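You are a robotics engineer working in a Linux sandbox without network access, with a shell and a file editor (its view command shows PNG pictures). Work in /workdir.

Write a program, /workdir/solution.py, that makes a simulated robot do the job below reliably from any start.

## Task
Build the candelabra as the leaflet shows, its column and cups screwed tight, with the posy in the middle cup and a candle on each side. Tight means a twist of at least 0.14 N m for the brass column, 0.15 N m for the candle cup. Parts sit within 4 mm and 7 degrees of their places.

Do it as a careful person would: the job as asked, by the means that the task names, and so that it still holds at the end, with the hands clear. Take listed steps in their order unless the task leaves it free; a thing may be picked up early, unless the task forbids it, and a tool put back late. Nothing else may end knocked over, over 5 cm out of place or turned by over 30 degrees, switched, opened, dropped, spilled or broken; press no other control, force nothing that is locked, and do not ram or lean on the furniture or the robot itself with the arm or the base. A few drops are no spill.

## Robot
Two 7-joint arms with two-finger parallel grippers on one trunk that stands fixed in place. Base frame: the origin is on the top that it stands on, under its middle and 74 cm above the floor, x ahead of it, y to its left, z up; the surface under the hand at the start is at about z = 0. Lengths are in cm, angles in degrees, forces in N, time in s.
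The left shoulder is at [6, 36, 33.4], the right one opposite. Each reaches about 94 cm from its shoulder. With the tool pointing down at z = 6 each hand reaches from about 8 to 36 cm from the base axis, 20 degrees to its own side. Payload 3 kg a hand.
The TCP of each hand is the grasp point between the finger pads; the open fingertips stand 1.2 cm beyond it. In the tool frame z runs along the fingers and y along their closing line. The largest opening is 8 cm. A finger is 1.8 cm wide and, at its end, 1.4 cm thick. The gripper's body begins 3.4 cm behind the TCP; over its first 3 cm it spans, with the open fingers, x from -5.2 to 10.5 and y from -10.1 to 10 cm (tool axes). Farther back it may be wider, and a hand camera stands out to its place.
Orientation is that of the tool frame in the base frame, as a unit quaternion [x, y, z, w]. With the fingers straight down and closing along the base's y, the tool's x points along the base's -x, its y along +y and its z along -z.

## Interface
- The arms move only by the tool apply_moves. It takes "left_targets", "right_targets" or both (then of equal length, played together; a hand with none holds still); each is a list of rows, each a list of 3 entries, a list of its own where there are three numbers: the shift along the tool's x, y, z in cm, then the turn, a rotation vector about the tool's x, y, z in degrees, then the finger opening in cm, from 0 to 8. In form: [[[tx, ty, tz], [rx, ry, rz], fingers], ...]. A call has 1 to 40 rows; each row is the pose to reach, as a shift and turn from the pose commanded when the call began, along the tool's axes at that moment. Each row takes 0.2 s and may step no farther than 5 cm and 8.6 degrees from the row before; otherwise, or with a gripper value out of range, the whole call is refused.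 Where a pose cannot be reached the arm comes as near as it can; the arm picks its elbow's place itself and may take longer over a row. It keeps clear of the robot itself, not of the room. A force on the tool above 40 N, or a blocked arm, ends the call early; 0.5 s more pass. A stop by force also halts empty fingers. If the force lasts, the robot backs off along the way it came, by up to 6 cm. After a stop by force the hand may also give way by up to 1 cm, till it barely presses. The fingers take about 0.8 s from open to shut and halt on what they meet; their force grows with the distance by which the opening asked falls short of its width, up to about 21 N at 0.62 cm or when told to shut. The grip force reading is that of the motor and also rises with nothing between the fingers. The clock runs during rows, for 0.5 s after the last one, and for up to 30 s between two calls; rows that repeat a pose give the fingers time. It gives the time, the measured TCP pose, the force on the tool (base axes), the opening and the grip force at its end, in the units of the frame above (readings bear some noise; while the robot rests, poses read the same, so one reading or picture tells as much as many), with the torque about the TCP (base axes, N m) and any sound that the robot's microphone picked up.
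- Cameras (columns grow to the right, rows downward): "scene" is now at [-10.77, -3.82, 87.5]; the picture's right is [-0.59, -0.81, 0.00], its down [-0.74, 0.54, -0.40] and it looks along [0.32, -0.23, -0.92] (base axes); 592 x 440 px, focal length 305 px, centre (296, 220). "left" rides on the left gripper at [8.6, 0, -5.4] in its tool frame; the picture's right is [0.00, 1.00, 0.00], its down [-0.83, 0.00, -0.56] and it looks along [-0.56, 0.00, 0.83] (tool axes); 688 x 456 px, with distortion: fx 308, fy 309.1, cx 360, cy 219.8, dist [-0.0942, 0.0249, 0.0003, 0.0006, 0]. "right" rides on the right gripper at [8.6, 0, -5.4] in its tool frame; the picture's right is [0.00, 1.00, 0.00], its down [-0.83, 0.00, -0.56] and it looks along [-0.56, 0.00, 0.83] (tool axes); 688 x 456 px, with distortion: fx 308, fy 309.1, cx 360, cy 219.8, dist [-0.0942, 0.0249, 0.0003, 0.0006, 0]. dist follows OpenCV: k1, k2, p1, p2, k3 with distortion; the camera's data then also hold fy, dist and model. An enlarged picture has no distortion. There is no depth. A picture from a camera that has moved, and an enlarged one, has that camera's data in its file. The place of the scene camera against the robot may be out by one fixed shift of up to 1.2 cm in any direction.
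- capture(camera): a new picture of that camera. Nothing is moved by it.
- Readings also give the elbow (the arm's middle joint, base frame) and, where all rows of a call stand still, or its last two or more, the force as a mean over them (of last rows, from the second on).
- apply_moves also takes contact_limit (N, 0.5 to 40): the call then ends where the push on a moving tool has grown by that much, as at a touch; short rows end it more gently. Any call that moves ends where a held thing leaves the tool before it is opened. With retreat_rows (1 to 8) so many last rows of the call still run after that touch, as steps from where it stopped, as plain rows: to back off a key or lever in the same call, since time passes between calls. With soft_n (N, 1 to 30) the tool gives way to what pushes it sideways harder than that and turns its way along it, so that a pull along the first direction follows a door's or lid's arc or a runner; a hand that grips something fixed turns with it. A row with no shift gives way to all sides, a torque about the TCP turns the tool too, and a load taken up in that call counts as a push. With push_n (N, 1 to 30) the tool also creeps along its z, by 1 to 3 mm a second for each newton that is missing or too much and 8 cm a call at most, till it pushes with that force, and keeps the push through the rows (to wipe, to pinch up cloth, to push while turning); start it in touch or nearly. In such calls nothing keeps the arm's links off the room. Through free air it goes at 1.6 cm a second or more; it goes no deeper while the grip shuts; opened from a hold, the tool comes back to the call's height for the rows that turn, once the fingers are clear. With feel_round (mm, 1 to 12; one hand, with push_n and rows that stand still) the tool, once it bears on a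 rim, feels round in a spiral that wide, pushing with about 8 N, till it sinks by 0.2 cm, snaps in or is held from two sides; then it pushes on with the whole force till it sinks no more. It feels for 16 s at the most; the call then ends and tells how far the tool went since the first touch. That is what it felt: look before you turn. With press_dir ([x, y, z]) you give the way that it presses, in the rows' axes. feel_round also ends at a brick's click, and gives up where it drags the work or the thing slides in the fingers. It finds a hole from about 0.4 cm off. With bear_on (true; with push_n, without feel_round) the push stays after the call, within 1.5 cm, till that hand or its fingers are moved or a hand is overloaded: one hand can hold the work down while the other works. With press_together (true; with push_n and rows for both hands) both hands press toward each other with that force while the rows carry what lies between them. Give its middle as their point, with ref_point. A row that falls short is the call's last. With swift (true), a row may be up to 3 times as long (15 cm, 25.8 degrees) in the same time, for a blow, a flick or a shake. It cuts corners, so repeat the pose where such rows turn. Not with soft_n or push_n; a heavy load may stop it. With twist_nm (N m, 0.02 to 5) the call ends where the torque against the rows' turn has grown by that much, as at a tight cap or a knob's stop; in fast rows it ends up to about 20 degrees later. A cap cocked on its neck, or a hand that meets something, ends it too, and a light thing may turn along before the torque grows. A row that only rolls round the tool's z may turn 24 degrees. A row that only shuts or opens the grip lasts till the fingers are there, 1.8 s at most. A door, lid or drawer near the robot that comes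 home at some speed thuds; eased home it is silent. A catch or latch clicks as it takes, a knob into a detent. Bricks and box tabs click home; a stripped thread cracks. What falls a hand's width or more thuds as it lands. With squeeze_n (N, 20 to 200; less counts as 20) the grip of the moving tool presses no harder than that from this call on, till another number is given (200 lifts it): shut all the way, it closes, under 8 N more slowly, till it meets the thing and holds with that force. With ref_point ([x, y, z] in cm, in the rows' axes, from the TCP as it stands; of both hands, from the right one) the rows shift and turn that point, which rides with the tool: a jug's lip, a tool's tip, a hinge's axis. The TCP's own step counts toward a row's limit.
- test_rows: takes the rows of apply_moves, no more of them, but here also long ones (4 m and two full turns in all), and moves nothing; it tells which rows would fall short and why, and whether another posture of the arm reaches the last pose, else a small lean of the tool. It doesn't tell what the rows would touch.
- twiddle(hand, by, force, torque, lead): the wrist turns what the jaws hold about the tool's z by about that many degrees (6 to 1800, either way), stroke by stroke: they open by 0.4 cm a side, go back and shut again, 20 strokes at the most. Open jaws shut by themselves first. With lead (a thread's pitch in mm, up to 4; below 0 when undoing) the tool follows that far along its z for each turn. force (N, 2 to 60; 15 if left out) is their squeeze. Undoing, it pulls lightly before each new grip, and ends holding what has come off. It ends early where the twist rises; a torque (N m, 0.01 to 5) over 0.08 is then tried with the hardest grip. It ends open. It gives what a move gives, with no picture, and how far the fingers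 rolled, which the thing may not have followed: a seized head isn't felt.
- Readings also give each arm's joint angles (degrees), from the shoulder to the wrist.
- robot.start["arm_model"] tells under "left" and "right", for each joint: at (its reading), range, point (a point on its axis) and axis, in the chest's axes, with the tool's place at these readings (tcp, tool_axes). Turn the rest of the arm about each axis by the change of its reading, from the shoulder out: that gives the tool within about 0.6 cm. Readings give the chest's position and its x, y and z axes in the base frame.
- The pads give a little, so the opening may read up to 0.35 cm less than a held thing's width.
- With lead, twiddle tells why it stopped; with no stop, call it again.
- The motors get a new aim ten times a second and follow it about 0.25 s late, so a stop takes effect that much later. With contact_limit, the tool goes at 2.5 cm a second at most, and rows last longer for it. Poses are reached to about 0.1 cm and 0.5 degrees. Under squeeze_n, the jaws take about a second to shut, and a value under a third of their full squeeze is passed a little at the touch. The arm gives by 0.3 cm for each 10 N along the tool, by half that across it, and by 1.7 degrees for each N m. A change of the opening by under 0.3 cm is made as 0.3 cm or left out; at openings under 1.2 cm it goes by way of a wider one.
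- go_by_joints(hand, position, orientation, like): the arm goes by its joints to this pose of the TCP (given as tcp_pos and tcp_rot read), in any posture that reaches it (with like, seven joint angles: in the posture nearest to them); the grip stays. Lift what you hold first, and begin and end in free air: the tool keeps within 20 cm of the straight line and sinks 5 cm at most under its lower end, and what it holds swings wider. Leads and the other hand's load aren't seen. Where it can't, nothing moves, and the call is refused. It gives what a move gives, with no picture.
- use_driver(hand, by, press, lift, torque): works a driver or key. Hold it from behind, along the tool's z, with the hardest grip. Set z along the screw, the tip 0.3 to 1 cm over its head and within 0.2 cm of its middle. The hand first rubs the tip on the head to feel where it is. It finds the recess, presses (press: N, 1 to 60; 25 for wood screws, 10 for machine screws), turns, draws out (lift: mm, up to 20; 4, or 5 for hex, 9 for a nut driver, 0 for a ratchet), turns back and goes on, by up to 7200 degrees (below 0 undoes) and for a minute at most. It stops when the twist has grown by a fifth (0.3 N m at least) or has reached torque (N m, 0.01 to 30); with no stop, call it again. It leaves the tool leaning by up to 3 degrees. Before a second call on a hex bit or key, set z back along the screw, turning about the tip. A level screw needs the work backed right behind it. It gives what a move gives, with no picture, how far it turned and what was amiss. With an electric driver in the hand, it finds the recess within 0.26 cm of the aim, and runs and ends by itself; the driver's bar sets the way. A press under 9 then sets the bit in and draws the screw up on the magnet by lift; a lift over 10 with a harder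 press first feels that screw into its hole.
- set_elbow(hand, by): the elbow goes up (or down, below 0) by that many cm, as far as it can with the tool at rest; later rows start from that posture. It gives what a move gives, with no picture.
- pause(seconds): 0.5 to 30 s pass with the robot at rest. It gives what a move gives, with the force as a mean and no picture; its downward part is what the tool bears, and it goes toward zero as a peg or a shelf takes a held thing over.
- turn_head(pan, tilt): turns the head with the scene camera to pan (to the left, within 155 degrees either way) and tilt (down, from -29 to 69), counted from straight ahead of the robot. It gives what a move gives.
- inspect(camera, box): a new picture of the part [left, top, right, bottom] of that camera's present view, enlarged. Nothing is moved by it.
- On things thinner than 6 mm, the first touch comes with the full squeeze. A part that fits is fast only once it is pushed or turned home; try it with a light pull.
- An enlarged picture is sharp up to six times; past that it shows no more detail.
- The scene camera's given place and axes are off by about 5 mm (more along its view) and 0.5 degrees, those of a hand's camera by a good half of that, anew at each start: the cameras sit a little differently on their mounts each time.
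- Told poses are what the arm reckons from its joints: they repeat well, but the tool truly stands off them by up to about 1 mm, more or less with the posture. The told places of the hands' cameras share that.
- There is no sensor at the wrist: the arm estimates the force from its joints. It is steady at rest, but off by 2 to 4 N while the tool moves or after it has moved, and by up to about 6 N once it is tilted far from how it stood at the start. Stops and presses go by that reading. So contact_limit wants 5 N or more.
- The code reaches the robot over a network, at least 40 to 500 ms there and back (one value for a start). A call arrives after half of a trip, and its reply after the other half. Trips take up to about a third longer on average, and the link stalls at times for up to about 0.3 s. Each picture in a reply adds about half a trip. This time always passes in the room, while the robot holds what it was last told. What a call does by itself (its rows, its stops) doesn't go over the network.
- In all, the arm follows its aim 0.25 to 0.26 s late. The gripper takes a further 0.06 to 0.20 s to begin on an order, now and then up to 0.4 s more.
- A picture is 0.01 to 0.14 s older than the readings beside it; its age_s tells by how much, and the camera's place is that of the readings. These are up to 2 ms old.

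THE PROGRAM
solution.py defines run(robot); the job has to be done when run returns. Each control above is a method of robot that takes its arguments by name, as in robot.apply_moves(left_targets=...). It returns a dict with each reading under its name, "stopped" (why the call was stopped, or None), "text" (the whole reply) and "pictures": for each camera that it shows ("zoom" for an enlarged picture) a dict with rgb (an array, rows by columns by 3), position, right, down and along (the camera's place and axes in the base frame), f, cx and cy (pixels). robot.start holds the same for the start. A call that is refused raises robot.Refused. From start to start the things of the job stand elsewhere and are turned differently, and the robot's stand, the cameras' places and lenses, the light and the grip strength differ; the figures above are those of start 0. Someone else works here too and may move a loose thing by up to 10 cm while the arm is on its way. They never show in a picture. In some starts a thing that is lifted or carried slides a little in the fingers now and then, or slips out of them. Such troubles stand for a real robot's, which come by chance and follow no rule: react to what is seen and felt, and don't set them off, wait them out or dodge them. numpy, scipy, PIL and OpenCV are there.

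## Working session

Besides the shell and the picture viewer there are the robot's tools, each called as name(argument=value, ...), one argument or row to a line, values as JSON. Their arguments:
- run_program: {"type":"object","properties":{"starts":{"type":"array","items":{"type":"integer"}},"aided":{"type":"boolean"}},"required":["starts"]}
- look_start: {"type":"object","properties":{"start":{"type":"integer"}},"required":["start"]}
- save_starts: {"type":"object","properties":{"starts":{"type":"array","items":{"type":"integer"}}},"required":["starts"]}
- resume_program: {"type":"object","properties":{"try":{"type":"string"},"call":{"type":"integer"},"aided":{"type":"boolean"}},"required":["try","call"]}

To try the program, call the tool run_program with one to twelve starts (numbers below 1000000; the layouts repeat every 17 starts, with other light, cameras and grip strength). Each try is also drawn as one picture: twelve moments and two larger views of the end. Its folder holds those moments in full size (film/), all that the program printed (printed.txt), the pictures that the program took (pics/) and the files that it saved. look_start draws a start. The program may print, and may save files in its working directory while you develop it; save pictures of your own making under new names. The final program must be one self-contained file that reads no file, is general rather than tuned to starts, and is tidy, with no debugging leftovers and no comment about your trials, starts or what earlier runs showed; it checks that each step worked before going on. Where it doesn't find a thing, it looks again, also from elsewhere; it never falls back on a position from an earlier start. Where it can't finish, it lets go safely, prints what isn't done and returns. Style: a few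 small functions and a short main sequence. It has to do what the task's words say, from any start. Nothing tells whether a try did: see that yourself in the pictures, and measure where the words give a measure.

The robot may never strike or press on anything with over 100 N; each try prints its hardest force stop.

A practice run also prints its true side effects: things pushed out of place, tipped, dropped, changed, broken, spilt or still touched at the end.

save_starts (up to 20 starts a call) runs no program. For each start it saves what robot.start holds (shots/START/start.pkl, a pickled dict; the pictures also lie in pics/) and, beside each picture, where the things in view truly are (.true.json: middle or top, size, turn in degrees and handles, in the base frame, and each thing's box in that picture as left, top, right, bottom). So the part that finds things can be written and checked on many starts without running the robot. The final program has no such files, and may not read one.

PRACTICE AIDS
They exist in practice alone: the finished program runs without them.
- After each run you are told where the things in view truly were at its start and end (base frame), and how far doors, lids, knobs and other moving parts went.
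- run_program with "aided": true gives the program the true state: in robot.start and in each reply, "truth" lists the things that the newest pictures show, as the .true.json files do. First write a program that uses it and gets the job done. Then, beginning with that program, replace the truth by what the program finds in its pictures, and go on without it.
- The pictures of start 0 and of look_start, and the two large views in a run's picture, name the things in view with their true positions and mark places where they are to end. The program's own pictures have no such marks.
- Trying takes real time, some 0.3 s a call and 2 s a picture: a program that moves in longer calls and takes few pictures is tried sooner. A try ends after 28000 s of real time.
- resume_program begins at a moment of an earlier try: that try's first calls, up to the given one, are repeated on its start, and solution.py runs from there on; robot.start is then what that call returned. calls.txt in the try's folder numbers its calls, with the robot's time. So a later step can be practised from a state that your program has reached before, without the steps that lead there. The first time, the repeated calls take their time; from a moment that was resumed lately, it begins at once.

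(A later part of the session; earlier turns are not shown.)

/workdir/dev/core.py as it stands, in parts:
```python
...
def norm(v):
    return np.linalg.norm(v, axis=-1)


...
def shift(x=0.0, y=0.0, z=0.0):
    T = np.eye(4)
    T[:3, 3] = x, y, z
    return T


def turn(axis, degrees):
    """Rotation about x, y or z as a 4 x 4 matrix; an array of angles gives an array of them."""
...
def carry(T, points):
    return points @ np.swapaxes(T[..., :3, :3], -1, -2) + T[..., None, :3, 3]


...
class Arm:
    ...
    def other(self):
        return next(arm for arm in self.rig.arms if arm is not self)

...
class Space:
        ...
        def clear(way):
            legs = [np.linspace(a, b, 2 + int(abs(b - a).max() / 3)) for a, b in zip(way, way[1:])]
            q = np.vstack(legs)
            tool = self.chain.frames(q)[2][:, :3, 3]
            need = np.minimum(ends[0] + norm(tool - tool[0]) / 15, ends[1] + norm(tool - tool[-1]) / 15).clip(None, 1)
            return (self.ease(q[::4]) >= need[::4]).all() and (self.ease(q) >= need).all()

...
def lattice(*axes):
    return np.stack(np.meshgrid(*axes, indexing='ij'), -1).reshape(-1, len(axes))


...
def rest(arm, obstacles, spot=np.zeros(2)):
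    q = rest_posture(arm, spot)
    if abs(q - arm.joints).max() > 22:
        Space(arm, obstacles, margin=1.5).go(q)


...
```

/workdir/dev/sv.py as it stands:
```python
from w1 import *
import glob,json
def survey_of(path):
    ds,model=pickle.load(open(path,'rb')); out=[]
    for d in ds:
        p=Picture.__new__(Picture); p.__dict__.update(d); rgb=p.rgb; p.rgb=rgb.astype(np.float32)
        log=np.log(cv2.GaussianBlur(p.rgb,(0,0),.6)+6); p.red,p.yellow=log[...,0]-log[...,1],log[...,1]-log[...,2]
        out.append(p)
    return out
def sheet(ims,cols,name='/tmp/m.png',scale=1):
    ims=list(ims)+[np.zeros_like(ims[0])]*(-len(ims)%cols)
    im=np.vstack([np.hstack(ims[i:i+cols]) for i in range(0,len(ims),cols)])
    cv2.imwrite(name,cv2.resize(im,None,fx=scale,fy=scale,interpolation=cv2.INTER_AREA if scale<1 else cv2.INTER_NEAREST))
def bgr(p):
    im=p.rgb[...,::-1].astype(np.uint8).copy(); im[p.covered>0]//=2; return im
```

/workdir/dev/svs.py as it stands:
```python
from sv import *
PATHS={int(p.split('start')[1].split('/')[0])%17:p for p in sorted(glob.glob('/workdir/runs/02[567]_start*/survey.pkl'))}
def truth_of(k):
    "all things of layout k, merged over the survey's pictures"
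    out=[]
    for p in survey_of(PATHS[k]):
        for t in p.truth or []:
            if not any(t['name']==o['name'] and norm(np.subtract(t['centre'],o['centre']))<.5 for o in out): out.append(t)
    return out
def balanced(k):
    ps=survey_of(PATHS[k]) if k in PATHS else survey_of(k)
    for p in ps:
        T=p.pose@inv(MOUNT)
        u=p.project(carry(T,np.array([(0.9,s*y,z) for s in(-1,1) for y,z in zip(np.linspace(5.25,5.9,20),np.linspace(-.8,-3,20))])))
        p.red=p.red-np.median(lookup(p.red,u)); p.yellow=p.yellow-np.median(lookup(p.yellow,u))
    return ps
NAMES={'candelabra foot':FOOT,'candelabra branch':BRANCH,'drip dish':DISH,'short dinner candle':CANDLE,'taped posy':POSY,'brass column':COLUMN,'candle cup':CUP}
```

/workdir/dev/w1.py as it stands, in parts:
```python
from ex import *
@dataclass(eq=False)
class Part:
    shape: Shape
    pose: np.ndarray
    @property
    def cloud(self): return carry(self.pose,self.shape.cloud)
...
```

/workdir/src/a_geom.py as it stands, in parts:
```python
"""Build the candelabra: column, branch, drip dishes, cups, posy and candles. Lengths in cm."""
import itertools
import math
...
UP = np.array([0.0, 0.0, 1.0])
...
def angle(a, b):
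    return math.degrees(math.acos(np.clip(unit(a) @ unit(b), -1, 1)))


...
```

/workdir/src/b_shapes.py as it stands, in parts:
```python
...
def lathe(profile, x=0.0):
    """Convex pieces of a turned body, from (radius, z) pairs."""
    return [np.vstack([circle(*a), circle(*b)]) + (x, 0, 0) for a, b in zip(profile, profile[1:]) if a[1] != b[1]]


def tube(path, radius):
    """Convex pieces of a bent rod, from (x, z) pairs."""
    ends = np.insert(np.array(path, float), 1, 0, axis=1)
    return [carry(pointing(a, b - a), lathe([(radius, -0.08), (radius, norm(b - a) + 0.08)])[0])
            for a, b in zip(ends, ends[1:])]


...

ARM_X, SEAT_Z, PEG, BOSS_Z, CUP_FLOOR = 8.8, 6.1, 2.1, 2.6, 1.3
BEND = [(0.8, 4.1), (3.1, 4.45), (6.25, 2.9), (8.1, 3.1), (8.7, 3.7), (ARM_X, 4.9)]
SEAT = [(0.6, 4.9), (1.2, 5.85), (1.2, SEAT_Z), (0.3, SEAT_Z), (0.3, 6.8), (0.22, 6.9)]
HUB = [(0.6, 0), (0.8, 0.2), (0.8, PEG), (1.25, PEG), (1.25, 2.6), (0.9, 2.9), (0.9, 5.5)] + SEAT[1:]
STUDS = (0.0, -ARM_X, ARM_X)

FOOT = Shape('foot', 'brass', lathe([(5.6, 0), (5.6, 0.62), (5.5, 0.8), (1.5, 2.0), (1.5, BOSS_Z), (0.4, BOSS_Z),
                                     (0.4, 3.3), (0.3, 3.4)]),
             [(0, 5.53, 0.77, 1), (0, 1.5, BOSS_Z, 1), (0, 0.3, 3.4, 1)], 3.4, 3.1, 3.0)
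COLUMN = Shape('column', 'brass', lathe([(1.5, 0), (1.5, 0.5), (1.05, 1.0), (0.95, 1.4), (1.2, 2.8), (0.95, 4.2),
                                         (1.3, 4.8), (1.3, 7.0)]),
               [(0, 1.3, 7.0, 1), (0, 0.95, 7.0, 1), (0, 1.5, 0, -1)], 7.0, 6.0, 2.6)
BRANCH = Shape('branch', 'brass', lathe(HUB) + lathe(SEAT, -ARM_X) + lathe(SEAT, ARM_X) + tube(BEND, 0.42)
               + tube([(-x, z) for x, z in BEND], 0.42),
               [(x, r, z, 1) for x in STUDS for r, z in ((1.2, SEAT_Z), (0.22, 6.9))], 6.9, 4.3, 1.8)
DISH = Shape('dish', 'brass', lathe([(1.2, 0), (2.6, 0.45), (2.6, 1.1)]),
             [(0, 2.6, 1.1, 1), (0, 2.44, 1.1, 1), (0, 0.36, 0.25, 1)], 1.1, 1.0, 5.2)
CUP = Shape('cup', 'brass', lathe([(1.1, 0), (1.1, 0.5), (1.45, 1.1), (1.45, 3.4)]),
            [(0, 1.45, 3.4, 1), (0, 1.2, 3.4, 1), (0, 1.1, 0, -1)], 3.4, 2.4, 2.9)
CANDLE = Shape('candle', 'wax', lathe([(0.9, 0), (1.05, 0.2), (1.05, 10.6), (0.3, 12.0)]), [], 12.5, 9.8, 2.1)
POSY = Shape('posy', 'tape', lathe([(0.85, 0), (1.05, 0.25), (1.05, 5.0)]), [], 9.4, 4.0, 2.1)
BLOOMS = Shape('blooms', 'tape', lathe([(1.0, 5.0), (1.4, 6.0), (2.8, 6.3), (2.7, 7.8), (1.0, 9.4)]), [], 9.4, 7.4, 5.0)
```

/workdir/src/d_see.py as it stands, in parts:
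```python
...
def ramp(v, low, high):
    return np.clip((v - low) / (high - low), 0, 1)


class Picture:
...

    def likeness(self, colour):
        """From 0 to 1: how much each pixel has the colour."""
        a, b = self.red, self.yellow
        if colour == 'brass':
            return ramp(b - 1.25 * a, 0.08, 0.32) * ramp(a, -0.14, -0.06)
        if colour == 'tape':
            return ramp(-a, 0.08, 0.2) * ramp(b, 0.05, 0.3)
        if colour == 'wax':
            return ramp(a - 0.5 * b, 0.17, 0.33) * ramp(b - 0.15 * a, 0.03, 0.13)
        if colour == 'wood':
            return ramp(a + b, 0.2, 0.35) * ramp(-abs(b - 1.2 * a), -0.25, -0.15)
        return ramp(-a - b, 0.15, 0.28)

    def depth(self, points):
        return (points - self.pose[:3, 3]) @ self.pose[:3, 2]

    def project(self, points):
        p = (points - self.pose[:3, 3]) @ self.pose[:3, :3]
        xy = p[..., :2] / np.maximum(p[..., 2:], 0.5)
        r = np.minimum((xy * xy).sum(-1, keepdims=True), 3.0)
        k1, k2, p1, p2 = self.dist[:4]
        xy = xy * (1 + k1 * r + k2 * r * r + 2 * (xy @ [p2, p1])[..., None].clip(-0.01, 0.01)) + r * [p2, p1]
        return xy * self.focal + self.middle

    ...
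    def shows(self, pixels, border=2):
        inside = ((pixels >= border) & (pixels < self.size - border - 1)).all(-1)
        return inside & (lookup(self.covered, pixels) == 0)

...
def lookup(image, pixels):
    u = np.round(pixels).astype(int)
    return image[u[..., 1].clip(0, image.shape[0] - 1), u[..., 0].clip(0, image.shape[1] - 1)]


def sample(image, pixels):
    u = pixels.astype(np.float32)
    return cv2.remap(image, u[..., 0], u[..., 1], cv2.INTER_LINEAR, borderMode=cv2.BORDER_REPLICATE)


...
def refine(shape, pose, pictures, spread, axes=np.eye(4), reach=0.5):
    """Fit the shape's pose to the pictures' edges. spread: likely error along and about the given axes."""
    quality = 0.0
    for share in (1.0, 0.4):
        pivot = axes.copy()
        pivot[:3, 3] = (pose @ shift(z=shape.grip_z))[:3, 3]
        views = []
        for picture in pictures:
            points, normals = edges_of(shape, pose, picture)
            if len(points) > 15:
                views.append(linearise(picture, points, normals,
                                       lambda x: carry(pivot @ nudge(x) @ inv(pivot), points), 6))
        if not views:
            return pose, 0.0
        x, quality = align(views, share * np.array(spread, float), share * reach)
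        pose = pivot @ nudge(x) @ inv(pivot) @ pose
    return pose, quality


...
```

View /tmp/m.png

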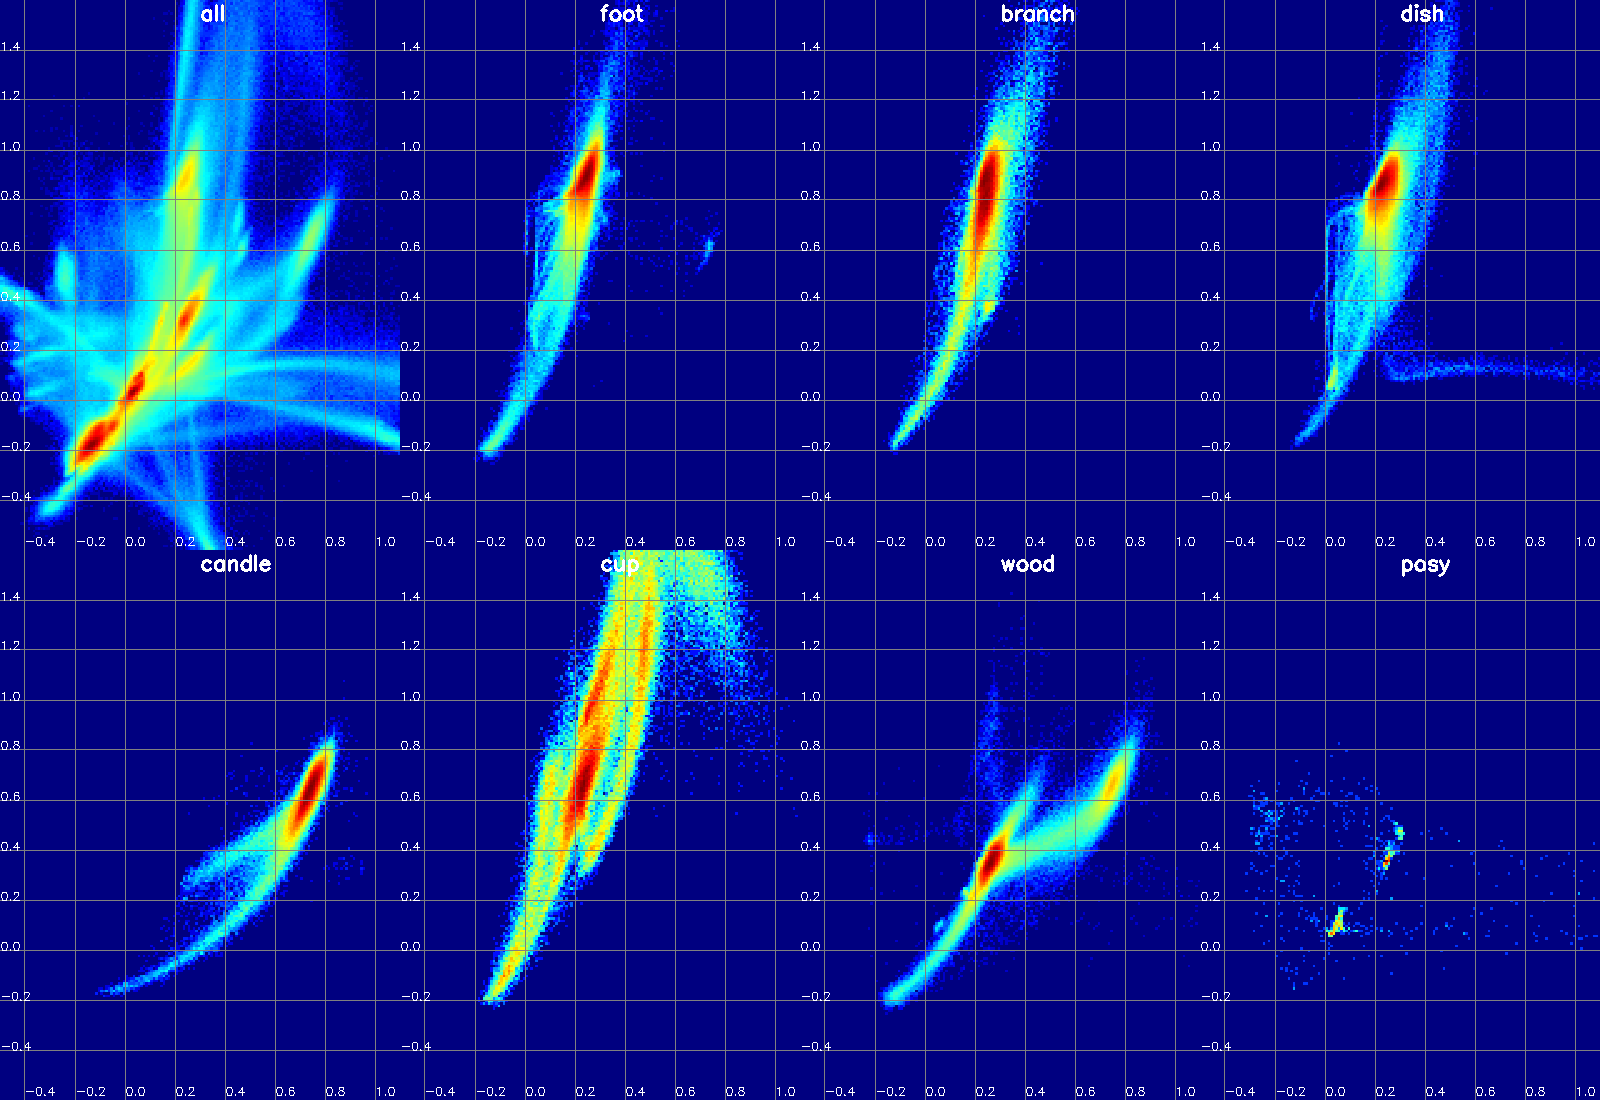

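```bash
cd /workdir && python3 - <<'E'
import re
s=open('src/b_shapes.py').read()
old=s[s.index('@dataclass(eq=False)'):s.index('ARM_X, SEAT_Z')]
new='''def block(length, width, height):
    """The one convex piece of a block."""
    corners = np.array([(-1, -1), (1, -1), (1, 1), (-1, 1)]) * [length / 2, width / 2]
    loop = np.vstack([np.linspace(a, b, 48, endpoint=False) for a, b in zip(corners, np.roll(corners, -1, 0))])
    return [np.vstack([np.insert(loop, 2, z, axis=1) for z in (0, height)])]


def thinned(points, cell):
    return points[np.unique(np.round(points / cell), axis=0, return_index=True)[1]]


def filled(pieces):
    """Points that fill convex pieces, those on the surface first."""
    loops = [a + (b - a) * t for piece in pieces for a, b in [np.split(piece, 2)]
             for t in np.linspace(0, 1, 2 + int(norm(b[0] - a[0]) / 0.4))]
    inner = [loop.mean(0) + (loop - loop.mean(0)) * t for loop in loops
             for t in np.arange(0, 1, 0.4 / norm(loop - loop.mean(0)).max())]
    return thinned(np.vstack(loops + inner), 0.35)


@dataclass(eq=False)
class Shape:
    name: str
    colour: str
    pieces: list  # convex point sets
    rings: list  # sharp circular edges: (x, radius, z, the way that their face looks along z)
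    rests: list  # how it may be found: (tilt, height of what it rests on)
    round: bool = True
    blooms: list = ()  # pieces that only take up room

    def __post_init__(self):
        self.body, self.cloud = filled(self.pieces), filled([*self.pieces, *self.blooms])
        self.height = self.cloud[:, 2].max()

    def rested(self, tilt, level=0.0):
        """Its pose at rest, with its middle over the origin."""
        pose = turn('x', tilt) @ shift(z=-self.height / 2)
        return shift(z=level - carry(pose, self.cloud)[:, 2].min()) @ pose


@dataclass(eq=False)
class Thing:
    shape: Shape
    pose: np.ndarray

    @property
    def cloud(self):
        return carry(self.pose, self.shape.cloud)

    @property
    def middle(self):
        return (self.pose @ shift(z=self.shape.height / 2))[:3, 3]

    @property
    def pieces(self):
        return [carry(self.pose, piece) for piece in [*self.shape.pieces, *self.shape.blooms]]


'''
s=s.replace(old,new)
s=s[:s.index("FOOT = Shape")]+'''FOOT = Shape('foot', 'brass', lathe([(5.6, 0), (5.6, 0.62), (5.5, 0.8), (1.5, 2.0), (1.5, BOSS_Z), (0.4, BOSS_Z),
                                     (0.4, 3.3), (0.3, 3.4)]),
             [(0, 5.53, 0.77, 1), (0, 1.5, BOSS_Z, 1), (0, 0.3, 3.4, 1)], [(0, 0)])
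COLUMN = Shape('column', 'brass', lathe([(1.5, 0), (1.5, 0.5), (1.05, 1.0), (0.95, 1.4), (1.2, 2.8), (0.95, 4.2),
                                         (1.3, 4.8), (1.3, 7.0)]),
               [(0, 1.3, 7.0, 1), (0, 0.95, 7.0, 1), (0, 1.5, 0, -1)], [(92, 0), (0, 0), (180, 0), (92, 0.8)])
BRANCH = Shape('branch', 'brass', lathe(HUB) + lathe(SEAT, -ARM_X) + lathe(SEAT, ARM_X) + tube(BEND, 0.42)
               + tube([(-x, z) for x, z in BEND], 0.42),
               [(x, r, z, 1) for x in STUDS for r, z in ((1.2, SEAT_Z), (0.22, 7.0))],
               [(0, 0), (0, 0.9), (92, 0)], round=False)
DISH = Shape('dish', 'brass', lathe([(1.2, 0), (2.6, 0.45), (2.6, 1.1)]),
             [(0, 2.6, 1.1, 1), (0, 2.44, 1.1, 1), (0, 0.36, 0.25, 1), (0, 1.2, 0, -1), (0, 0.36, 0, -1)],
             [(0, 1.6), (0, 0), (0, 0.8), (0, 3), (180, 0), (180, 0.8)])
CUP = Shape('cup', 'brass', lathe([(1.1, 0), (1.1, 0.5), (1.45, 1.1), (1.45, 3.4)]),
            [(0, 1.45, 3.4, 1), (0, 1.2, 3.4, 1), (0, 1.1, 0, -1)], [(0, 0), (0, 0.8), (90, 0), (90, 0.8), (180, 0)])
CANDLE = Shape('candle', 'wax', lathe([(0.9, 0), (1.05, 0.2), (1.05, 10.6), (0.3, 12.0)]), [],
               [(0, 0.8), (0, 0), (90, 0), (90, 0.8)])
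POSY = Shape('posy', 'tape', lathe([(0.85, 0), (1.05, 0.25), (1.05, 5.0)]), [], [(78, 0), (0, 0), (0, 0.8)],
             blooms=lathe([(1.0, 5.0), (1.4, 6.0), (2.7, 6.3), (2.6, 7.6), (1.0, 9.4)]))
STANDS = [Shape(name, 'wood', block(*size), [], [(0, 0)], round=False) for name, size in (
    ('board', (12.4, 19.6, 0.8)), ('candle block', (6, 19, 3)), ('branch holder', (12, 5.6, 3)))]
KIT = [FOOT, BRANCH, DISH, DISH, DISH, COLUMN, CUP, CUP, CUP, CANDLE, CANDLE, POSY]
'''
s=s.replace("(0.3, 6.8), (0.22, 6.9)]","(0.3, 6.9), (0.22, 7.0)]")
open('src/b_shapes.py','w').write(s)
s=open('src/d_see.py').read()
old=s[s.index("        if colour == 'brass':"):s.index("    def depth(")]
new='''        if colour == 'brass':
            return ramp(b - 1.5 * a, 0.08, 0.25) * ramp(a, -0.06, 0.02)
        if colour == 'tape':
            return ramp(-a, 0.08, 0.16) * ramp(b, 0.1, 0.3)
        if colour == 'wax':
            return ramp(a - 0.5 * b, 0.2, 0.32) * ramp(b - 0.4 * a, -0.05, 0.08)
        if colour == 'wood':
            bare = ramp(a + b, 0.3, 0.45) * ramp(-abs(b - 1.5 * a + 0.02), -0.15, -0.09)
            return np.minimum(bare + 0.7 * self.likeness('brass') + 0.7 * self.likeness('wax'), 1)
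        if colour == 'bloom':
            return (1 - self.likeness('table')) * (1 - self.likeness('wood'))
        return ramp(-a - b, 0.1, 0.18) * ramp(-a, -0.08, 0)

'''
s=s.replace(old,new).replace("shift(z=shape.grip_z))[:3, 3]","shift(z=shape.body[:, 2].max() / 2))[:3, 3]")
open('src/d_see.py','w').write(s)
E
cat > src/h_find.py <<'E'


CELL = 0.4
FINE = (np.arange(-6, 54, CELL), np.arange(-76, 76, CELL), np.arange(CELL / 2, 13, CELL))
COARSE = (np.arange(-4, 70.0), np.arange(-86, 87.0), np.arange(0.5, 28))


def looks_through(pictures, maps, grid):
    """For each picture: its map at every cell of the grid, and whether it shows the cell."""
    cells = lattice(*grid).astype(np.float32).reshape(len(grid[0]), -1, 3)
    for picture, image in zip(pictures, maps):
        u = np.stack([picture.project(slab) for slab in cells]).astype(np.float32)
        size = [len(axis) for axis in grid]
        yield sample(image, u).reshape(*size, -1), picture.shows(u).reshape(size)


def colour_hulls(pictures):
    """For each colour: how far the pictures agree that a cell of the fine grid has it."""
    colours = ['brass', 'wax', 'tape', 'wood', 'bloom']
    maps = (np.dstack([picture.likeness(colour) for colour in colours]) for picture in pictures)
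    total, count = 0, 0.01
    for values, shown in looks_through(pictures, maps, FINE):
        total, count = total + values * shown[..., None], count + shown.astype(np.float32)
    return {colour: (total[..., k] / np.maximum(count, 1.3)) ** 2 for k, colour in enumerate(colours)}


def cell_of(points):
    index = np.round((points - [axis[0] for axis in FINE]) / CELL).astype(int)
    return tuple(np.moveaxis(index.clip(0, [len(axis) - 1 for axis in FINE]), -1, 0))


def guesses(shape, rest, hulls, count):
    """The poses of one kind of rest that best match the hull of the shape's colour: (score, pose)."""
    random, hull, pose = np.random.default_rng(0), hulls[shape.colour], shape.rested(*rest)
    body, bulk = carry(pose, shape.body), carry(pose, shape.cloud)
    box = random.uniform(body.min(0) - 1.2, body.max(0) + 1.2, (4000, 3))
    shell = box[(abs(cKDTree(bulk).query(box)[0] - 0.85) < 0.3) & (box[:, 2] > rest[1] + 0.2)]
    terms = [(hull, random.permutation(body)[:90], 1.0), (hull, shell[:120], -1.0)]
    if shape.blooms:
        terms.append((hulls['bloom'], random.permutation(carry(pose, filled(shape.blooms)))[:40], 0.3))
    heart = body[np.argmin(norm(body - body.mean(0)))]
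    strong = np.argwhere(hull[:, :, cell_of(heart)[2]] > 0.25)
    spots = np.column_stack([FINE[0][strong[:, 0]], FINE[1][strong[:, 1]], np.zeros(len(strong))])
    spots = thinned(spots, 0.8 if shape.colour == 'wood' else CELL / 2)
    upright = rest[0] % 180 == 0
    yaws = [0.0] if upright and shape.round else np.arange(0, 180 if upright else 360, 10 if shape.round else 4)
    turned = turn('z', yaws) @ shift(-heart[0], -heart[1])
    score = np.array([sum(weight * volume[cell_of(spots[:, None] + carry(T, points))].mean(1)
                          for volume, points, weight in terms) for T in turned])
    found = []
    while len(found) < count and score.size and score.max() > 0.15:
        i, k = np.unravel_index(np.argmax(score), score.shape)
        found.append((score[i, k], shift(*spots[k]) @ turned[i] @ pose))
        score[:, norm(spots - spots[k]) < 2] = 0
    return found
E
./build; cat > /tmp/d.py <<'E'
from svs import *
import time,sys
for k in map(int,sys.argv[1:]):
    ps=balanced(k); T=truth_of(k); t=time.time(); H=colour_hulls(ps); print(k,'hull',time.time()-t)
    top=np.dstack([H['tape'].max(2),H['brass'].max(2),H['wax'].max(2)]); 
    sheet([(top*255).astype(np.uint8),(np.dstack([H['wood'][:,:,0],H['wood'][:,:,7],H['wood'][:,:,12]])*255).astype(np.uint8)],1,scale=4)
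    for s in list(dict.fromkeys(KIT))+STANDS:
        for r in s.rests:
            t=time.time(); G=guesses(s,r,H,4)
            print(s.name,r,'%.1fs'%(time.time()-t),[('%.2f'%sc,Thing(s,P).middle[:2].round(1).tolist()) for sc,P in G])
    print([(t['name'],t['centre'],t['tilt']) for t in T if t['name'] in NAMES or 'holder' in t['name'] or 'board' in t['name']])
E
sed -i 's/^class Part:/class Part:/' dev/w1.py; ./py /tmp/d.py 14
```

```text
14 hull 1.8038017749786377
foot (0, 0) 0.0s [('0.45', [16.4, 13.2]), ('0.39', [16.0, 11.2]), ('0.37', [18.0, 14.4]), ('0.37', [14.8, 14.4])]
branch (0, 0) 0.4s [('0.43', [37.2, 2.8]), ('0.34', [37.2, 36.0]), ('0.33', [30.0, 36.0]), ('0.33', [0.8, 23.2])]
branch (0, 0.9) 0.4s [('0.56', [37.2, 2.4]), ('0.32', [1.2, 23.2]), ('0.32', [37.2, 19.2]), ('0.31', [37.2, 35.2])]
branch (92, 0) 1.0s [('0.37', [20.1, 11.6]), ('0.36', [2.7, 22.6]), ('0.34', [13.9, 10.8]), ('0.34', [0.9, 22.7])]
dish (0, 1.6) 0.0s [('0.64', [29.2, 35.2]), ('0.63', [36.4, 35.6]), ('0.62', [22.4, 34.8]), ('0.39', [37.6, 37.2])]
dish (0, 0) 0.0s [('0.48', [36.4, 37.2]), ('0.38', [29.2, 35.6]), ('0.36', [14.0, 14.0]), ('0.35', [22.4, 36.4])]
dish (0, 0.8) 0.0s [('0.55', [36.4, 36.4]), ('0.50', [29.2, 35.6]), ('0.49', [22.0, 35.2]), ('0.36', [32.0, 23.2])]
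dish (0, 3) 0.0s [('0.58', [36.4, 35.2]), ('0.56', [29.2, 34.8]), ('0.56', [22.4, 34.8]), ('0.35', [15.6, 12.8])]
dish (180, 0) 0.0s [('0.42', [36.4, 36.4]), ('0.37', [29.2, 36.0]), ('0.36', [14.0, 14.0]), ('0.35', [22.0, 35.6])]
dish (180, 0.8) 0.0s [('0.50', [36.4, 36.4]), ('0.45', [29.2, 35.6]), ('0.44', [22.0, 35.2]), ('0.35', [0.8, 24.0])]
column (92, 0) 0.4s [('0.76', [1.6, 22.8]), ('0.57', [3.6, 22.0]), ('0.52', [0.0, 24.0]), ('0.40', [13.6, 11.2])]
column (0, 0) 0.0s [('0.54', [36.8, 2.0]), ('0.49', [37.2, 19.2]), ('0.48', [28.8, 14.0]), ('0.46', [31.2, 22.0])]
column (180, 0) 0.0s [('0.49', [36.8, 19.2]), ('0.49', [28.8, 14.4]), ('0.47', [36.8, 2.4]), ('0.46', [31.2, 22.4])]
column (92, 0.8) 0.4s [('0.70', [2.0, 22.4]), ('0.48', [0.4, 23.6]), ('0.48', [4.0, 21.6]), ('0.41', [36.0, 35.6])]
cup (0, 0) 0.0s [('0.56', [31.2, 22.4]), ('0.47', [36.8, 19.6]), ('0.47', [28.4, 14.4]), ('0.45', [4.0, 22.4])]
cup (0, 0.8) 0.0s [('0.52', [31.2, 22.4]), ('0.52', [36.8, 19.6]), ('0.51', [28.4, 14.4]), ('0.43', [4.0, 22.0])]
cup (90, 0) 0.3s [('0.59', [3.4, 22.4]), ('0.57', [0.2, 23.7]), ('0.54', [36.6, 36.3]), ('0.54', [31.2, 22.6])]
cup (90, 0.8) 0.3s [('0.58', [31.2, 22.2]), ('0.56', [3.4, 22.0]), ('0.55', [0.2, 23.6]), ('0.53', [36.8, 36.2])]
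cup (180, 0) 0.0s [('0.53', [31.2, 22.4]), ('0.46', [36.8, 19.2]), ('0.45', [28.8, 14.4]), ('0.42', [36.8, 36.4])]
candle (0, 0.8) 0.0s [('0.55', [30.0, -16.0]), ('0.54', [36.8, -16.8])]
candle (0, 0) 0.0s [('0.51', [30.0, -16.0]), ('0.49', [36.8, -16.8])]
candle (90, 0) 0.0s []
candle (90, 0.8) 0.0s []
posy (78, 0) 0.1s [('0.83', [22.0, -4.4]), ('0.67', [23.5, -71.1]), ('0.60', [23.3, -70.8]), ('0.59', [21.6, -71.2])]
posy (0, 0) 0.0s [('0.62', [21.2, -69.2]), ('0.59', [23.2, -70.0]), ('0.51', [21.6, -71.2]), ('0.44', [22.4, -66.8])]
posy (0, 0.8) 0.0s [('0.62', [21.2, -69.2]), ('0.58', [23.2, -68.8]), ('0.55', [22.8, -70.8]), ('0.38', [22.4, -66.0])]
board (0, 0) 0.4s [('0.33', [28.4, 31.6]), ('0.29', [29.2, 34.0]), ('0.28', [28.4, 50.0]), ('0.28', [30.0, -15.6])]
candle block (0, 0) 0.5s [('0.52', [29.2, -15.6]), ('0.44', [29.2, 29.2]), ('0.41', [31.6, -16.4]), ('0.40', [26.8, -15.6])]
branch holder (0, 0) 0.5s [('0.48', [37.2, 2.0]), ('0.44', [26.0, -15.6]), ('0.43', [33.2, -16.4]), ('0.40', [22.8, 31.6])]
[('candelabra foot', [16.9, 12.8, 1.7], 0), ('candelabra branch', [37.0, 2.3, 4.4], 0), ('drip dish', [22.0, 34.6, 2.2], 0), ('drip dish', [29.0, 35.1, 2.2], 0), ('drip dish', [35.9, 35.6, 2.2], 0), ('short dinner candle', [30.1, -16.1, 7.1], 0), ('short dinner candle', [36.9, -16.6, 7.1], 0), ('taped posy', [22.2, -4.5, 1.9], 78), ('brass column', [2.0, 22.9, 1.4], 92), ('candle cup', [28.8, 14.3, 1.7], 0), ('candle cup', [31.5, 22.4, 1.5], 90), ('candle cup', [37.0, 19.4, 1.7], 0), ('branch holder', [37.0, 2.3, 1.5], 0), ('parts board', [29.2, 32.1, 0.8], 0), ('candle holder block', [30.1, -16.1, 1.5], 0)]
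```

View /tmp/m.png

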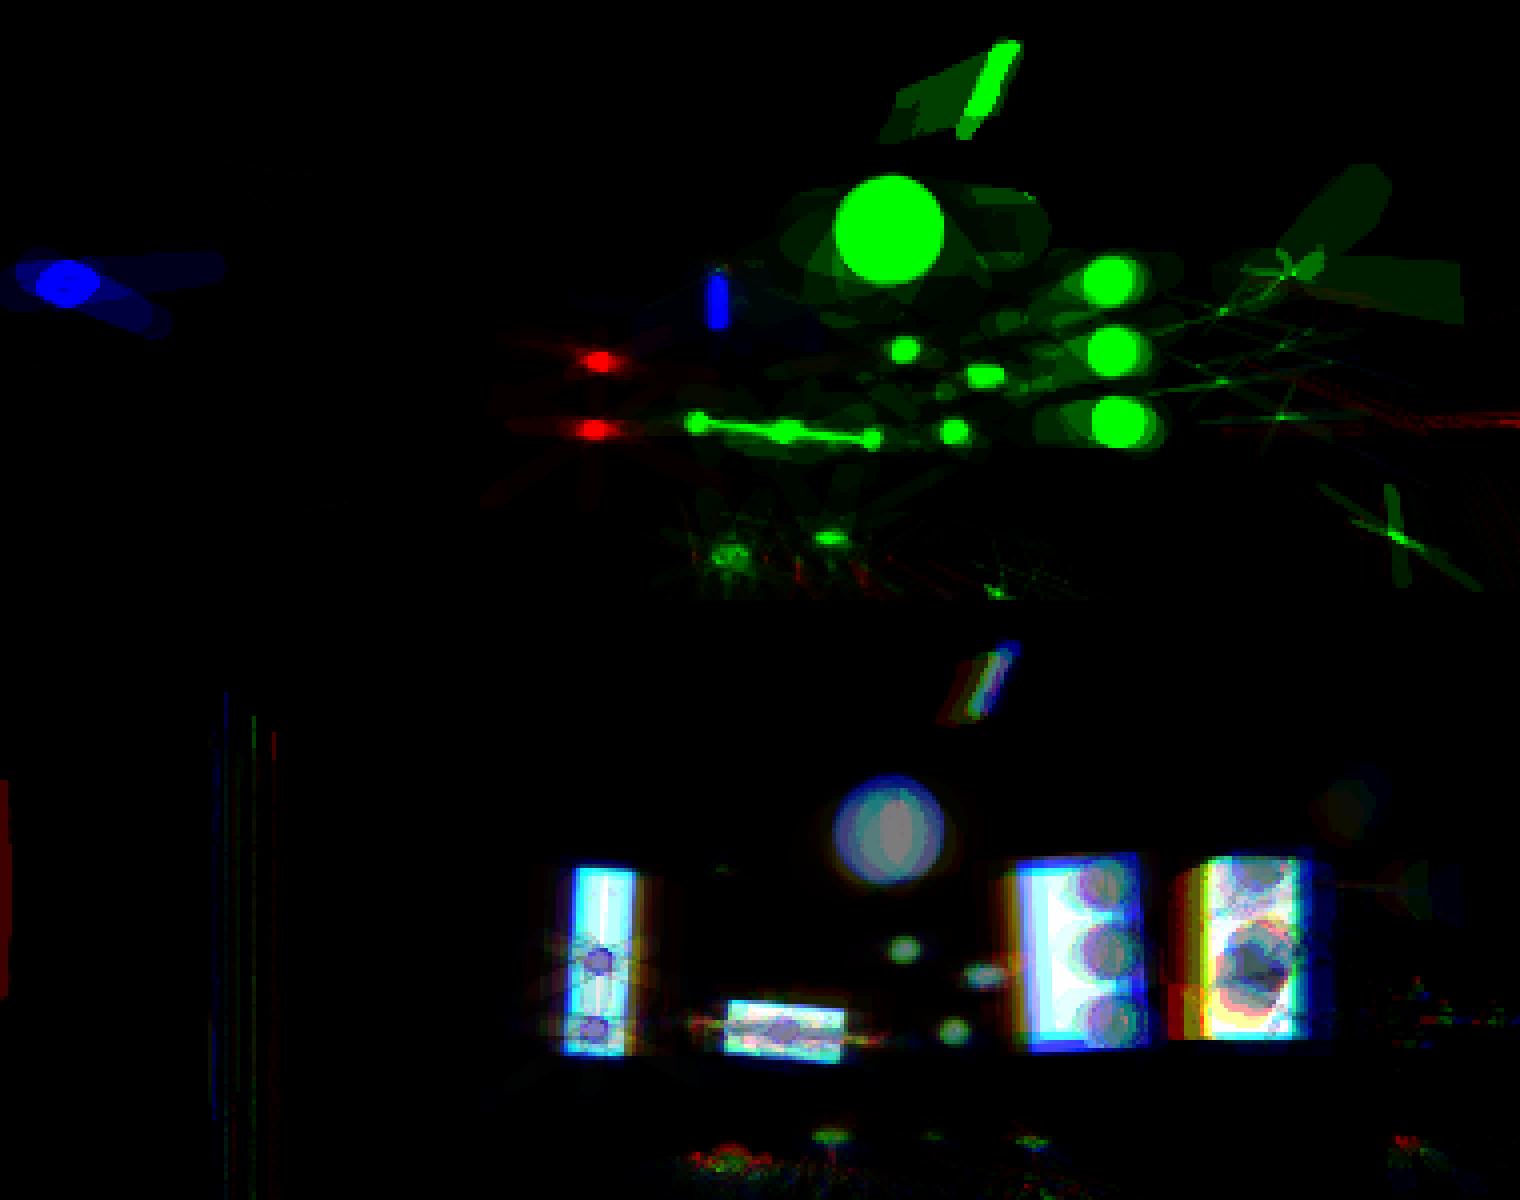

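```bash
cd /workdir && python3 - <<'E'
s=open('src/h_find.py').read()
s=s.replace("""    shell = box[(abs(cKDTree(bulk).query(box)[0] - 0.85) < 0.3) & (box[:, 2] > rest[1] + 0.2)]
""","""    beside = cKDTree(bulk[:, :2]).query(box[:, :2])[0] > 0.45
    shell = box[beside & (cKDTree(bulk).query(box)[0] < 1.1) & (box[:, 2] > rest[1] + 0.2)]
""").replace("(4000, 3)","(8000, 3)")
s+='''

def colour_share(thing, pictures):
    """The share of the thing's outline, in the pictures, that is filled with its colour."""
    points = carry(thing.pose, thing.shape.body[::7])
    values = [lookup(picture.likeness(thing.shape.colour), u)[picture.shows(u)]
              for picture in pictures for u in [picture.project(points)]]
    return np.concatenate(values + [[0.0]]).mean()


def find(shape, count, hulls, pictures, known):
    """Up to so many things of the shape that are clear of the known ones."""
    rough = [guess for rest in shape.rests for guess in guesses(shape, rest, hulls, count + 1)]
    fitted = []
    for score, pose in sorted(rough, key=lambda guess: -guess[0])[:4 + 4 * count]:
        pose, quality = refine(shape, pose, pictures, [0.3, 0.3, 0.05, 0, 0, 3], reach=0.9)
        thing = Thing(shape, pose)
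        fitted.append((quality * colour_share(thing, pictures) + 0.3 * score, thing))
        thing.info = (score, quality, colour_share(thing, pictures))  # DEV
    found = []
    for merit, thing in sorted(fitted, key=lambda fit: -fit[0]):
        thing.merit = merit  # DEV
        ALL.append(thing)  # DEV
        rivals = [other.cloud for other in known + found if other.shape.colour == shape.colour]
        shared = rivals and np.mean(cKDTree(np.vstack(rivals)).query(thing.cloud)[0] < 0.5) > 0.2
        if merit > 0.45 and len(found) < count and not shared:
            found.append(thing)
            hulls[shape.colour][cell_of(thing.cloud)] = 0
    return found


ALL = []  # DEV
'''
open('src/h_find.py','w').write(s)
s=open('src/d_see.py').read()
s=s.replace('''    def likeness(self, colour):
        """From 0 to 1: how much each pixel has the colour."""
''','''    @functools.lru_cache(maxsize=80)
    def likeness(self, colour):
        """From 0 to 1: how much each pixel has the colour."""
''')
open('src/d_see.py','w').write(s)
s=open('src/a_geom.py').read()
s=s.replace("import itertools","import functools\nimport itertools")
open('src/a_geom.py','w').write(s)
E
./build; cat > /tmp/d.py <<'E'
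from svs import *
import time,sys
NM=dict(NAMES,**{'parts board':STANDS[0],'candle holder block':STANDS[1],'branch holder':STANDS[2]})
for k in map(int,sys.argv[1:]):
    ps=balanced(k); T=truth_of(k); t=time.time(); H=colour_hulls(ps); known=[]
    line=[]
    for s in list(dict.fromkeys(KIT))+STANDS:
        ALL.clear(); F=find(s,max(1,KIT.count(s)),H,ps,known); known+=F
        tr=[t for t in T if NM.get(t['name']) is s]
        def err(f):
            if not tr: return 0,0
            o=min(tr,key=lambda t:norm(f.middle-t['centre'])); return norm((f.middle-o['centre'])[:2 if s in STANDS else 3]),abs(angle(f.pose[:3,2],UP)-o['tilt'])
        good=lambda f:err(f)[0]<.6 and err(f)[1]<15
        far=[f.merit for f in ALL if err(f)[0]>2]; near=[f.merit for f in ALL if err(f)[0]<2 and not good(f)]
        line.append(f"{s.name} "+','.join(f"{f.merit:.2f}"+('' if good(f) else '!!')+f"/{err(f)[0]:.2f}" for f in F)+(' MISSING' if len(F)<max(1,KIT.count(s)) else '')+f" [{max(near,default=0):.2f} {max(far,default=0):.2f}]")
    print(k,'%.0fs'%(time.time()-t),' '.join(line))
E
(./py /tmp/d.py 0 1 2 3 4 5 6 7 8 > /tmp/o1 &  ./py /tmp/d.py 9 10 11 12 13 14 15 16 > /tmp/o2; wait); cat /tmp/o1 /tmp/o2
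```

```text
0 23s foot 1.22/0.09 [0.00 0.00] branch 0.98/0.13 [0.54 0.47] dish 1.09/0.08,1.05/0.08,1.04/0.19 [1.03 0.00] column 0.97/0.09 [0.66 0.62] cup 0.90/0.07,0.89/0.12,0.89/0.07 [0.86 0.51] candle 0.81/0.30,0.78/0.29 [0.71 0.32] posy 0.76/0.48 [0.46 0.00] board 0.93/0.13 [0.00 0.65] candle block 0.99/0.10 [0.00 0.42] branch holder 1.15/0.06 [0.73 0.00]
1 20s foot 1.10/0.40 [0.89 0.00] branch 0.81/0.17 [0.77 0.45] dish 1.04/0.08,0.94/0.10,0.87!!/1.65 [1.01 0.00] column 0.86/0.22 [0.75 0.43] cup 0.85/0.42,0.82!!/0.40,0.81!!/0.31 [0.82 0.46] candle 0.83!!/0.72,0.80/0.59 [0.83 0.15] posy 1.04!!/0.67 [1.04 0.67] board 0.93/0.00 [0.00 0.00] candle block 0.92/0.46 [0.00 0.60] branch holder 0.78/0.16 [0.00 0.57]
2 20s foot 1.01/0.40 [0.85 0.00] branch 0.83/0.28 [0.76 0.46] dish 1.06/0.34,1.05/0.28,1.04/0.25 [0.91 0.00] column 0.82/0.13 [0.75 0.56] cup 0.82!!/0.81,0.75/0.26,0.75/0.13 [0.82 0.57] candle 0.66/0.37,0.65/0.36 [0.54 0.00] posy 0.73/0.48 [0.00 0.72] board 0.97/0.36 [0.00 0.64] candle block 0.87/0.34 [0.00 0.41] branch holder 1.02/0.24 [0.00 0.64]
3 20s foot 1.18/0.13 [0.00 0.00] branch 0.97/0.17 [0.82 0.35] dish 1.12/0.19,1.10/0.12,0.99/0.24 [0.99 0.00] column 0.89/0.20 [0.69 0.57] cup 0.86/0.13,0.85/0.14,0.81/0.19 [0.82 0.51] candle 0.83/0.37,0.77/0.41 [0.71 0.31] posy 1.05/0.54 [0.00 0.58] board 0.94/0.00 [0.00 0.00] candle block 0.98/0.17 [0.00 0.57] branch holder 0.97/0.13 [0.00 0.52]
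4 19s foot 1.18/0.22 [0.81 0.00] branch 0.83/0.20 [0.00 0.34] dish 1.04/0.26,1.02/0.27,0.86/0.23 [0.87 0.00] column 0.85/0.10 [0.72 0.57] cup 0.86!!/0.33,0.83/0.17,0.81/0.39 [0.86 0.44] candle 0.83/0.35,0.81/0.32 [0.73 0.00] posy 1.06/0.41 [0.00 0.24] board 0.80/0.00 [0.00 0.00] candle block 1.07/0.25 [0.00 0.43] branch holder 1.02/0.14 [0.00 0.64]
5 21s foot 1.15/0.10 [0.00 0.00] branch 0.92/0.06 [0.00 0.37] dish 1.09/0.15,1.08/0.15,1.02/0.18 [0.92 0.77] column 1.00/0.19 [0.86 0.57] cup 0.85/0.22,0.80/0.12,0.78/0.14 [0.80 0.47] candle 0.81/0.33,0.78/0.32 [0.68 0.00] posy 1.05/0.42 [0.00 0.71] board 0.97/0.14 [0.00 0.51] candle block 0.95/0.08 [0.00 0.48] branch holder 1.10/0.18 [0.00 0.66]
6 20s foot 1.14/0.34 [0.89 0.00] branch 0.82/0.21 [0.00 0.37] dish 1.07/0.31,1.03/0.35,1.02/0.31 [0.86 0.68] column 0.94/0.27 [0.86 0.60] cup 0.81/0.39,0.80/0.32,0.80/0.31 [0.69 0.56] candle 0.78/0.30,0.77/0.30 [0.71 0.00] posy 0.91/0.47 [0.00 0.75] board 0.88/0.24 [0.00 0.53] candle block 0.90/0.09 [0.00 0.42] branch holder 1.00/0.07 [0.00 0.55]
7 17s foot 1.14/0.28 [0.00 0.00] branch 0.91/0.28 [0.71 0.36] dish 1.07/0.26,1.06/0.24,1.02/0.23 [0.97 0.00] column 0.80/0.30 [0.76 0.59] cup 0.91/0.40,0.81/0.19,0.78/0.23 [0.88 0.57] candle 0.80/0.39,0.74/0.38 [0.63 0.00] posy 0.70!!/59.38 [0.00 0.70] board 0.98/0.24 [0.00 0.54] candle block 0.88/0.33 [0.00 0.51] branch holder 1.10/0.24 [0.00 0.67]
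8 12s foot 1.13/0.41 [0.92 0.00] branch 0.90/0.39 [0.66 0.33] dish 1.00/0.36,0.99/0.36,0.95/0.32 [0.94 0.00] column 0.96/0.40 [0.74 0.59] cup 0.86/0.42,0.80/0.47,0.76!!/0.37 [0.81 0.59] candle 0.77/0.39,0.71/0.42 [0.70 0.00] posy 0.90/0.51 [0.00 0.67] board 0.95/0.40 [0.00 0.58] candle block 0.88/0.35 [0.00 0.41] branch holder 1.04/0.40 [0.00 0.62]
9 21s foot 1.05/0.17 [0.77 0.00] branch 0.83/0.23 [0.62 0.37] dish 1.01/0.22,1.00/0.35,0.96/0.24 [0.92 0.00] column 0.83/0.36 [0.82 0.53] cup 0.86/0.22,0.76/0.12,0.74/0.22 [0.85 0.40] candle 0.80/0.34,0.78/0.45 [0.67 0.00] posy 0.93/0.45 [0.00 0.78] board 0.88/0.09 [0.00 0.57] candle block 1.04/0.20 [0.00 0.77] branch holder 0.83/0.21 [0.53 0.00]
10 19s foot 1.19/0.10 [0.00 0.00] branch 1.03/0.09 [0.77 0.42] dish 1.09/0.07,1.08/0.09,1.07/0.12 [1.04 0.00] column 0.93/0.14 [0.86 0.56] cup 0.87/0.12,0.84!!/0.81,0.84/0.04 [0.84 0.60] candle 0.79/0.30,0.73/0.30 [0.61 0.00] posy 0.90/0.44 [0.00 0.72] board 0.99/0.04 [0.00 0.62] candle block 1.07/0.04 [0.00 0.69] branch holder 1.00/0.07 [0.00 0.63]
11 19s foot 1.21/0.23 [0.00 0.00] branch 0.99/0.06 [0.67 0.34] dish 1.12/0.15,1.09/0.18,1.07/0.15 [0.93 0.73] column 0.91!!/0.83 [0.91 0.57] cup 0.83/0.21,0.83/0.25,0.81/0.16 [0.69 0.58] candle 0.80/0.32,0.78/0.30 [0.66 0.00] posy 0.96/0.41 [0.00 0.69] board 0.97/0.23 [0.00 0.54] candle block 0.97/0.14 [0.00 0.64] branch holder 0.98/0.11 [0.00 0.52]
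12 22s foot 1.10/0.18 [0.90 0.00] branch 0.84/0.06 [0.83 0.33] dish 1.05/0.32,1.04/0.34,0.89/0.24 [0.82 0.56] column 0.85/0.30 [0.76 0.59] cup 0.82/0.35,0.81!!/0.85,0.78/0.36 [0.81 0.60] candle 0.71/0.32,0.67/0.37 [0.64 0.00] posy 0.98/0.44 [0.32 0.00] board 0.93/0.00 [0.00 0.00] candle block 0.80/0.05 [0.00 0.42] branch holder 0.98/0.29 [0.62 0.00]
13 19s foot 1.11/0.24 [0.00 0.00] branch 0.82/0.13 [0.00 0.24] dish 1.02/0.14,0.99/0.20,0.95/0.19 [0.87 0.64] column 0.86/0.11 [0.84 0.62] cup 0.80/0.29,0.79!!/0.88,0.77!!/0.18 [0.79 0.49] candle 0.70/0.41,0.66/0.43 [0.58 0.00] posy 0.94/0.46 [0.00 0.79] board 0.88/0.26 [0.00 0.50] candle block 0.93/0.14 [0.00 0.42] branch holder 1.00/0.18 [0.00 0.56]
14 17s foot 1.13/0.10 [0.00 0.00] branch 0.89/0.10 [0.74 0.36] dish 1.04/0.15,1.04/0.10,1.03/0.19 [0.93 0.00] column 0.96/0.21 [0.91 0.51] cup 0.84!!/0.22,0.79/0.10,0.77/0.11 [0.84 0.50] candle 0.81/0.31,0.78/0.31 [0.72 0.00] posy 0.95/0.42 [0.00 0.63] board 1.00/0.10 [0.52 0.00] candle block 0.99/0.18 [0.00 0.61] branch holder 0.92/0.18 [0.00 0.50]
15 18s foot 1.09/0.24 [0.00 0.00] branch 0.91/0.28 [0.60 0.36] dish 1.05/0.08,1.01/0.06,1.01/0.08 [0.96 0.74] column 0.98/0.20 [0.72 0.57] cup 0.81/0.12,0.80!!/0.10,0.78/0.14 [0.80 0.51] candle 0.88/0.44,0.82/0.46 [0.80 0.15] posy 0.81/0.53 [0.00 0.65] board 0.91/0.15 [0.00 0.51] candle block 0.87/0.37 [0.00 0.40] branch holder 1.02/0.15 [0.00 0.63]
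16 20s foot 1.13/0.34 [0.00 0.00] branch 0.85/0.31 [0.00 0.39] dish 1.03/0.29,1.03/0.34,1.01/0.31 [0.95 0.00] column 0.79/0.16 [0.78 0.59] cup 0.80/0.30,0.79/0.30,0.78/0.30 [0.67 0.52] candle 0.82/0.40,0.79/0.35 [0.72 0.00] posy 0.99/0.48 [0.00 0.67] board 0.95/0.31 [0.00 0.54] candle block 0.94/0.29 [0.00 0.39] branch holder 1.08/0.32 [0.00 0.58]/workdir/dev/core.py:882: RuntimeWarning: Mean of empty slice.
  score = np.array([sum(weight * volume[cell_of(spots[:, None] + carry(T, points))].mean(1)
numpy/_core/_methods.py:136: RuntimeWarning: invalid value encountered in divide
  ret = um.true_divide(
/workdir/dev/core.py:882: RuntimeWarning: Mean of empty slice.
  score = np.array([sum(weight * volume[cell_of(spots[:, None] + carry(T, points))].mean(1)
numpy/_core/_methods.py:136: RuntimeWarning: invalid value encountered in divide
  ret = um.true_divide(
```

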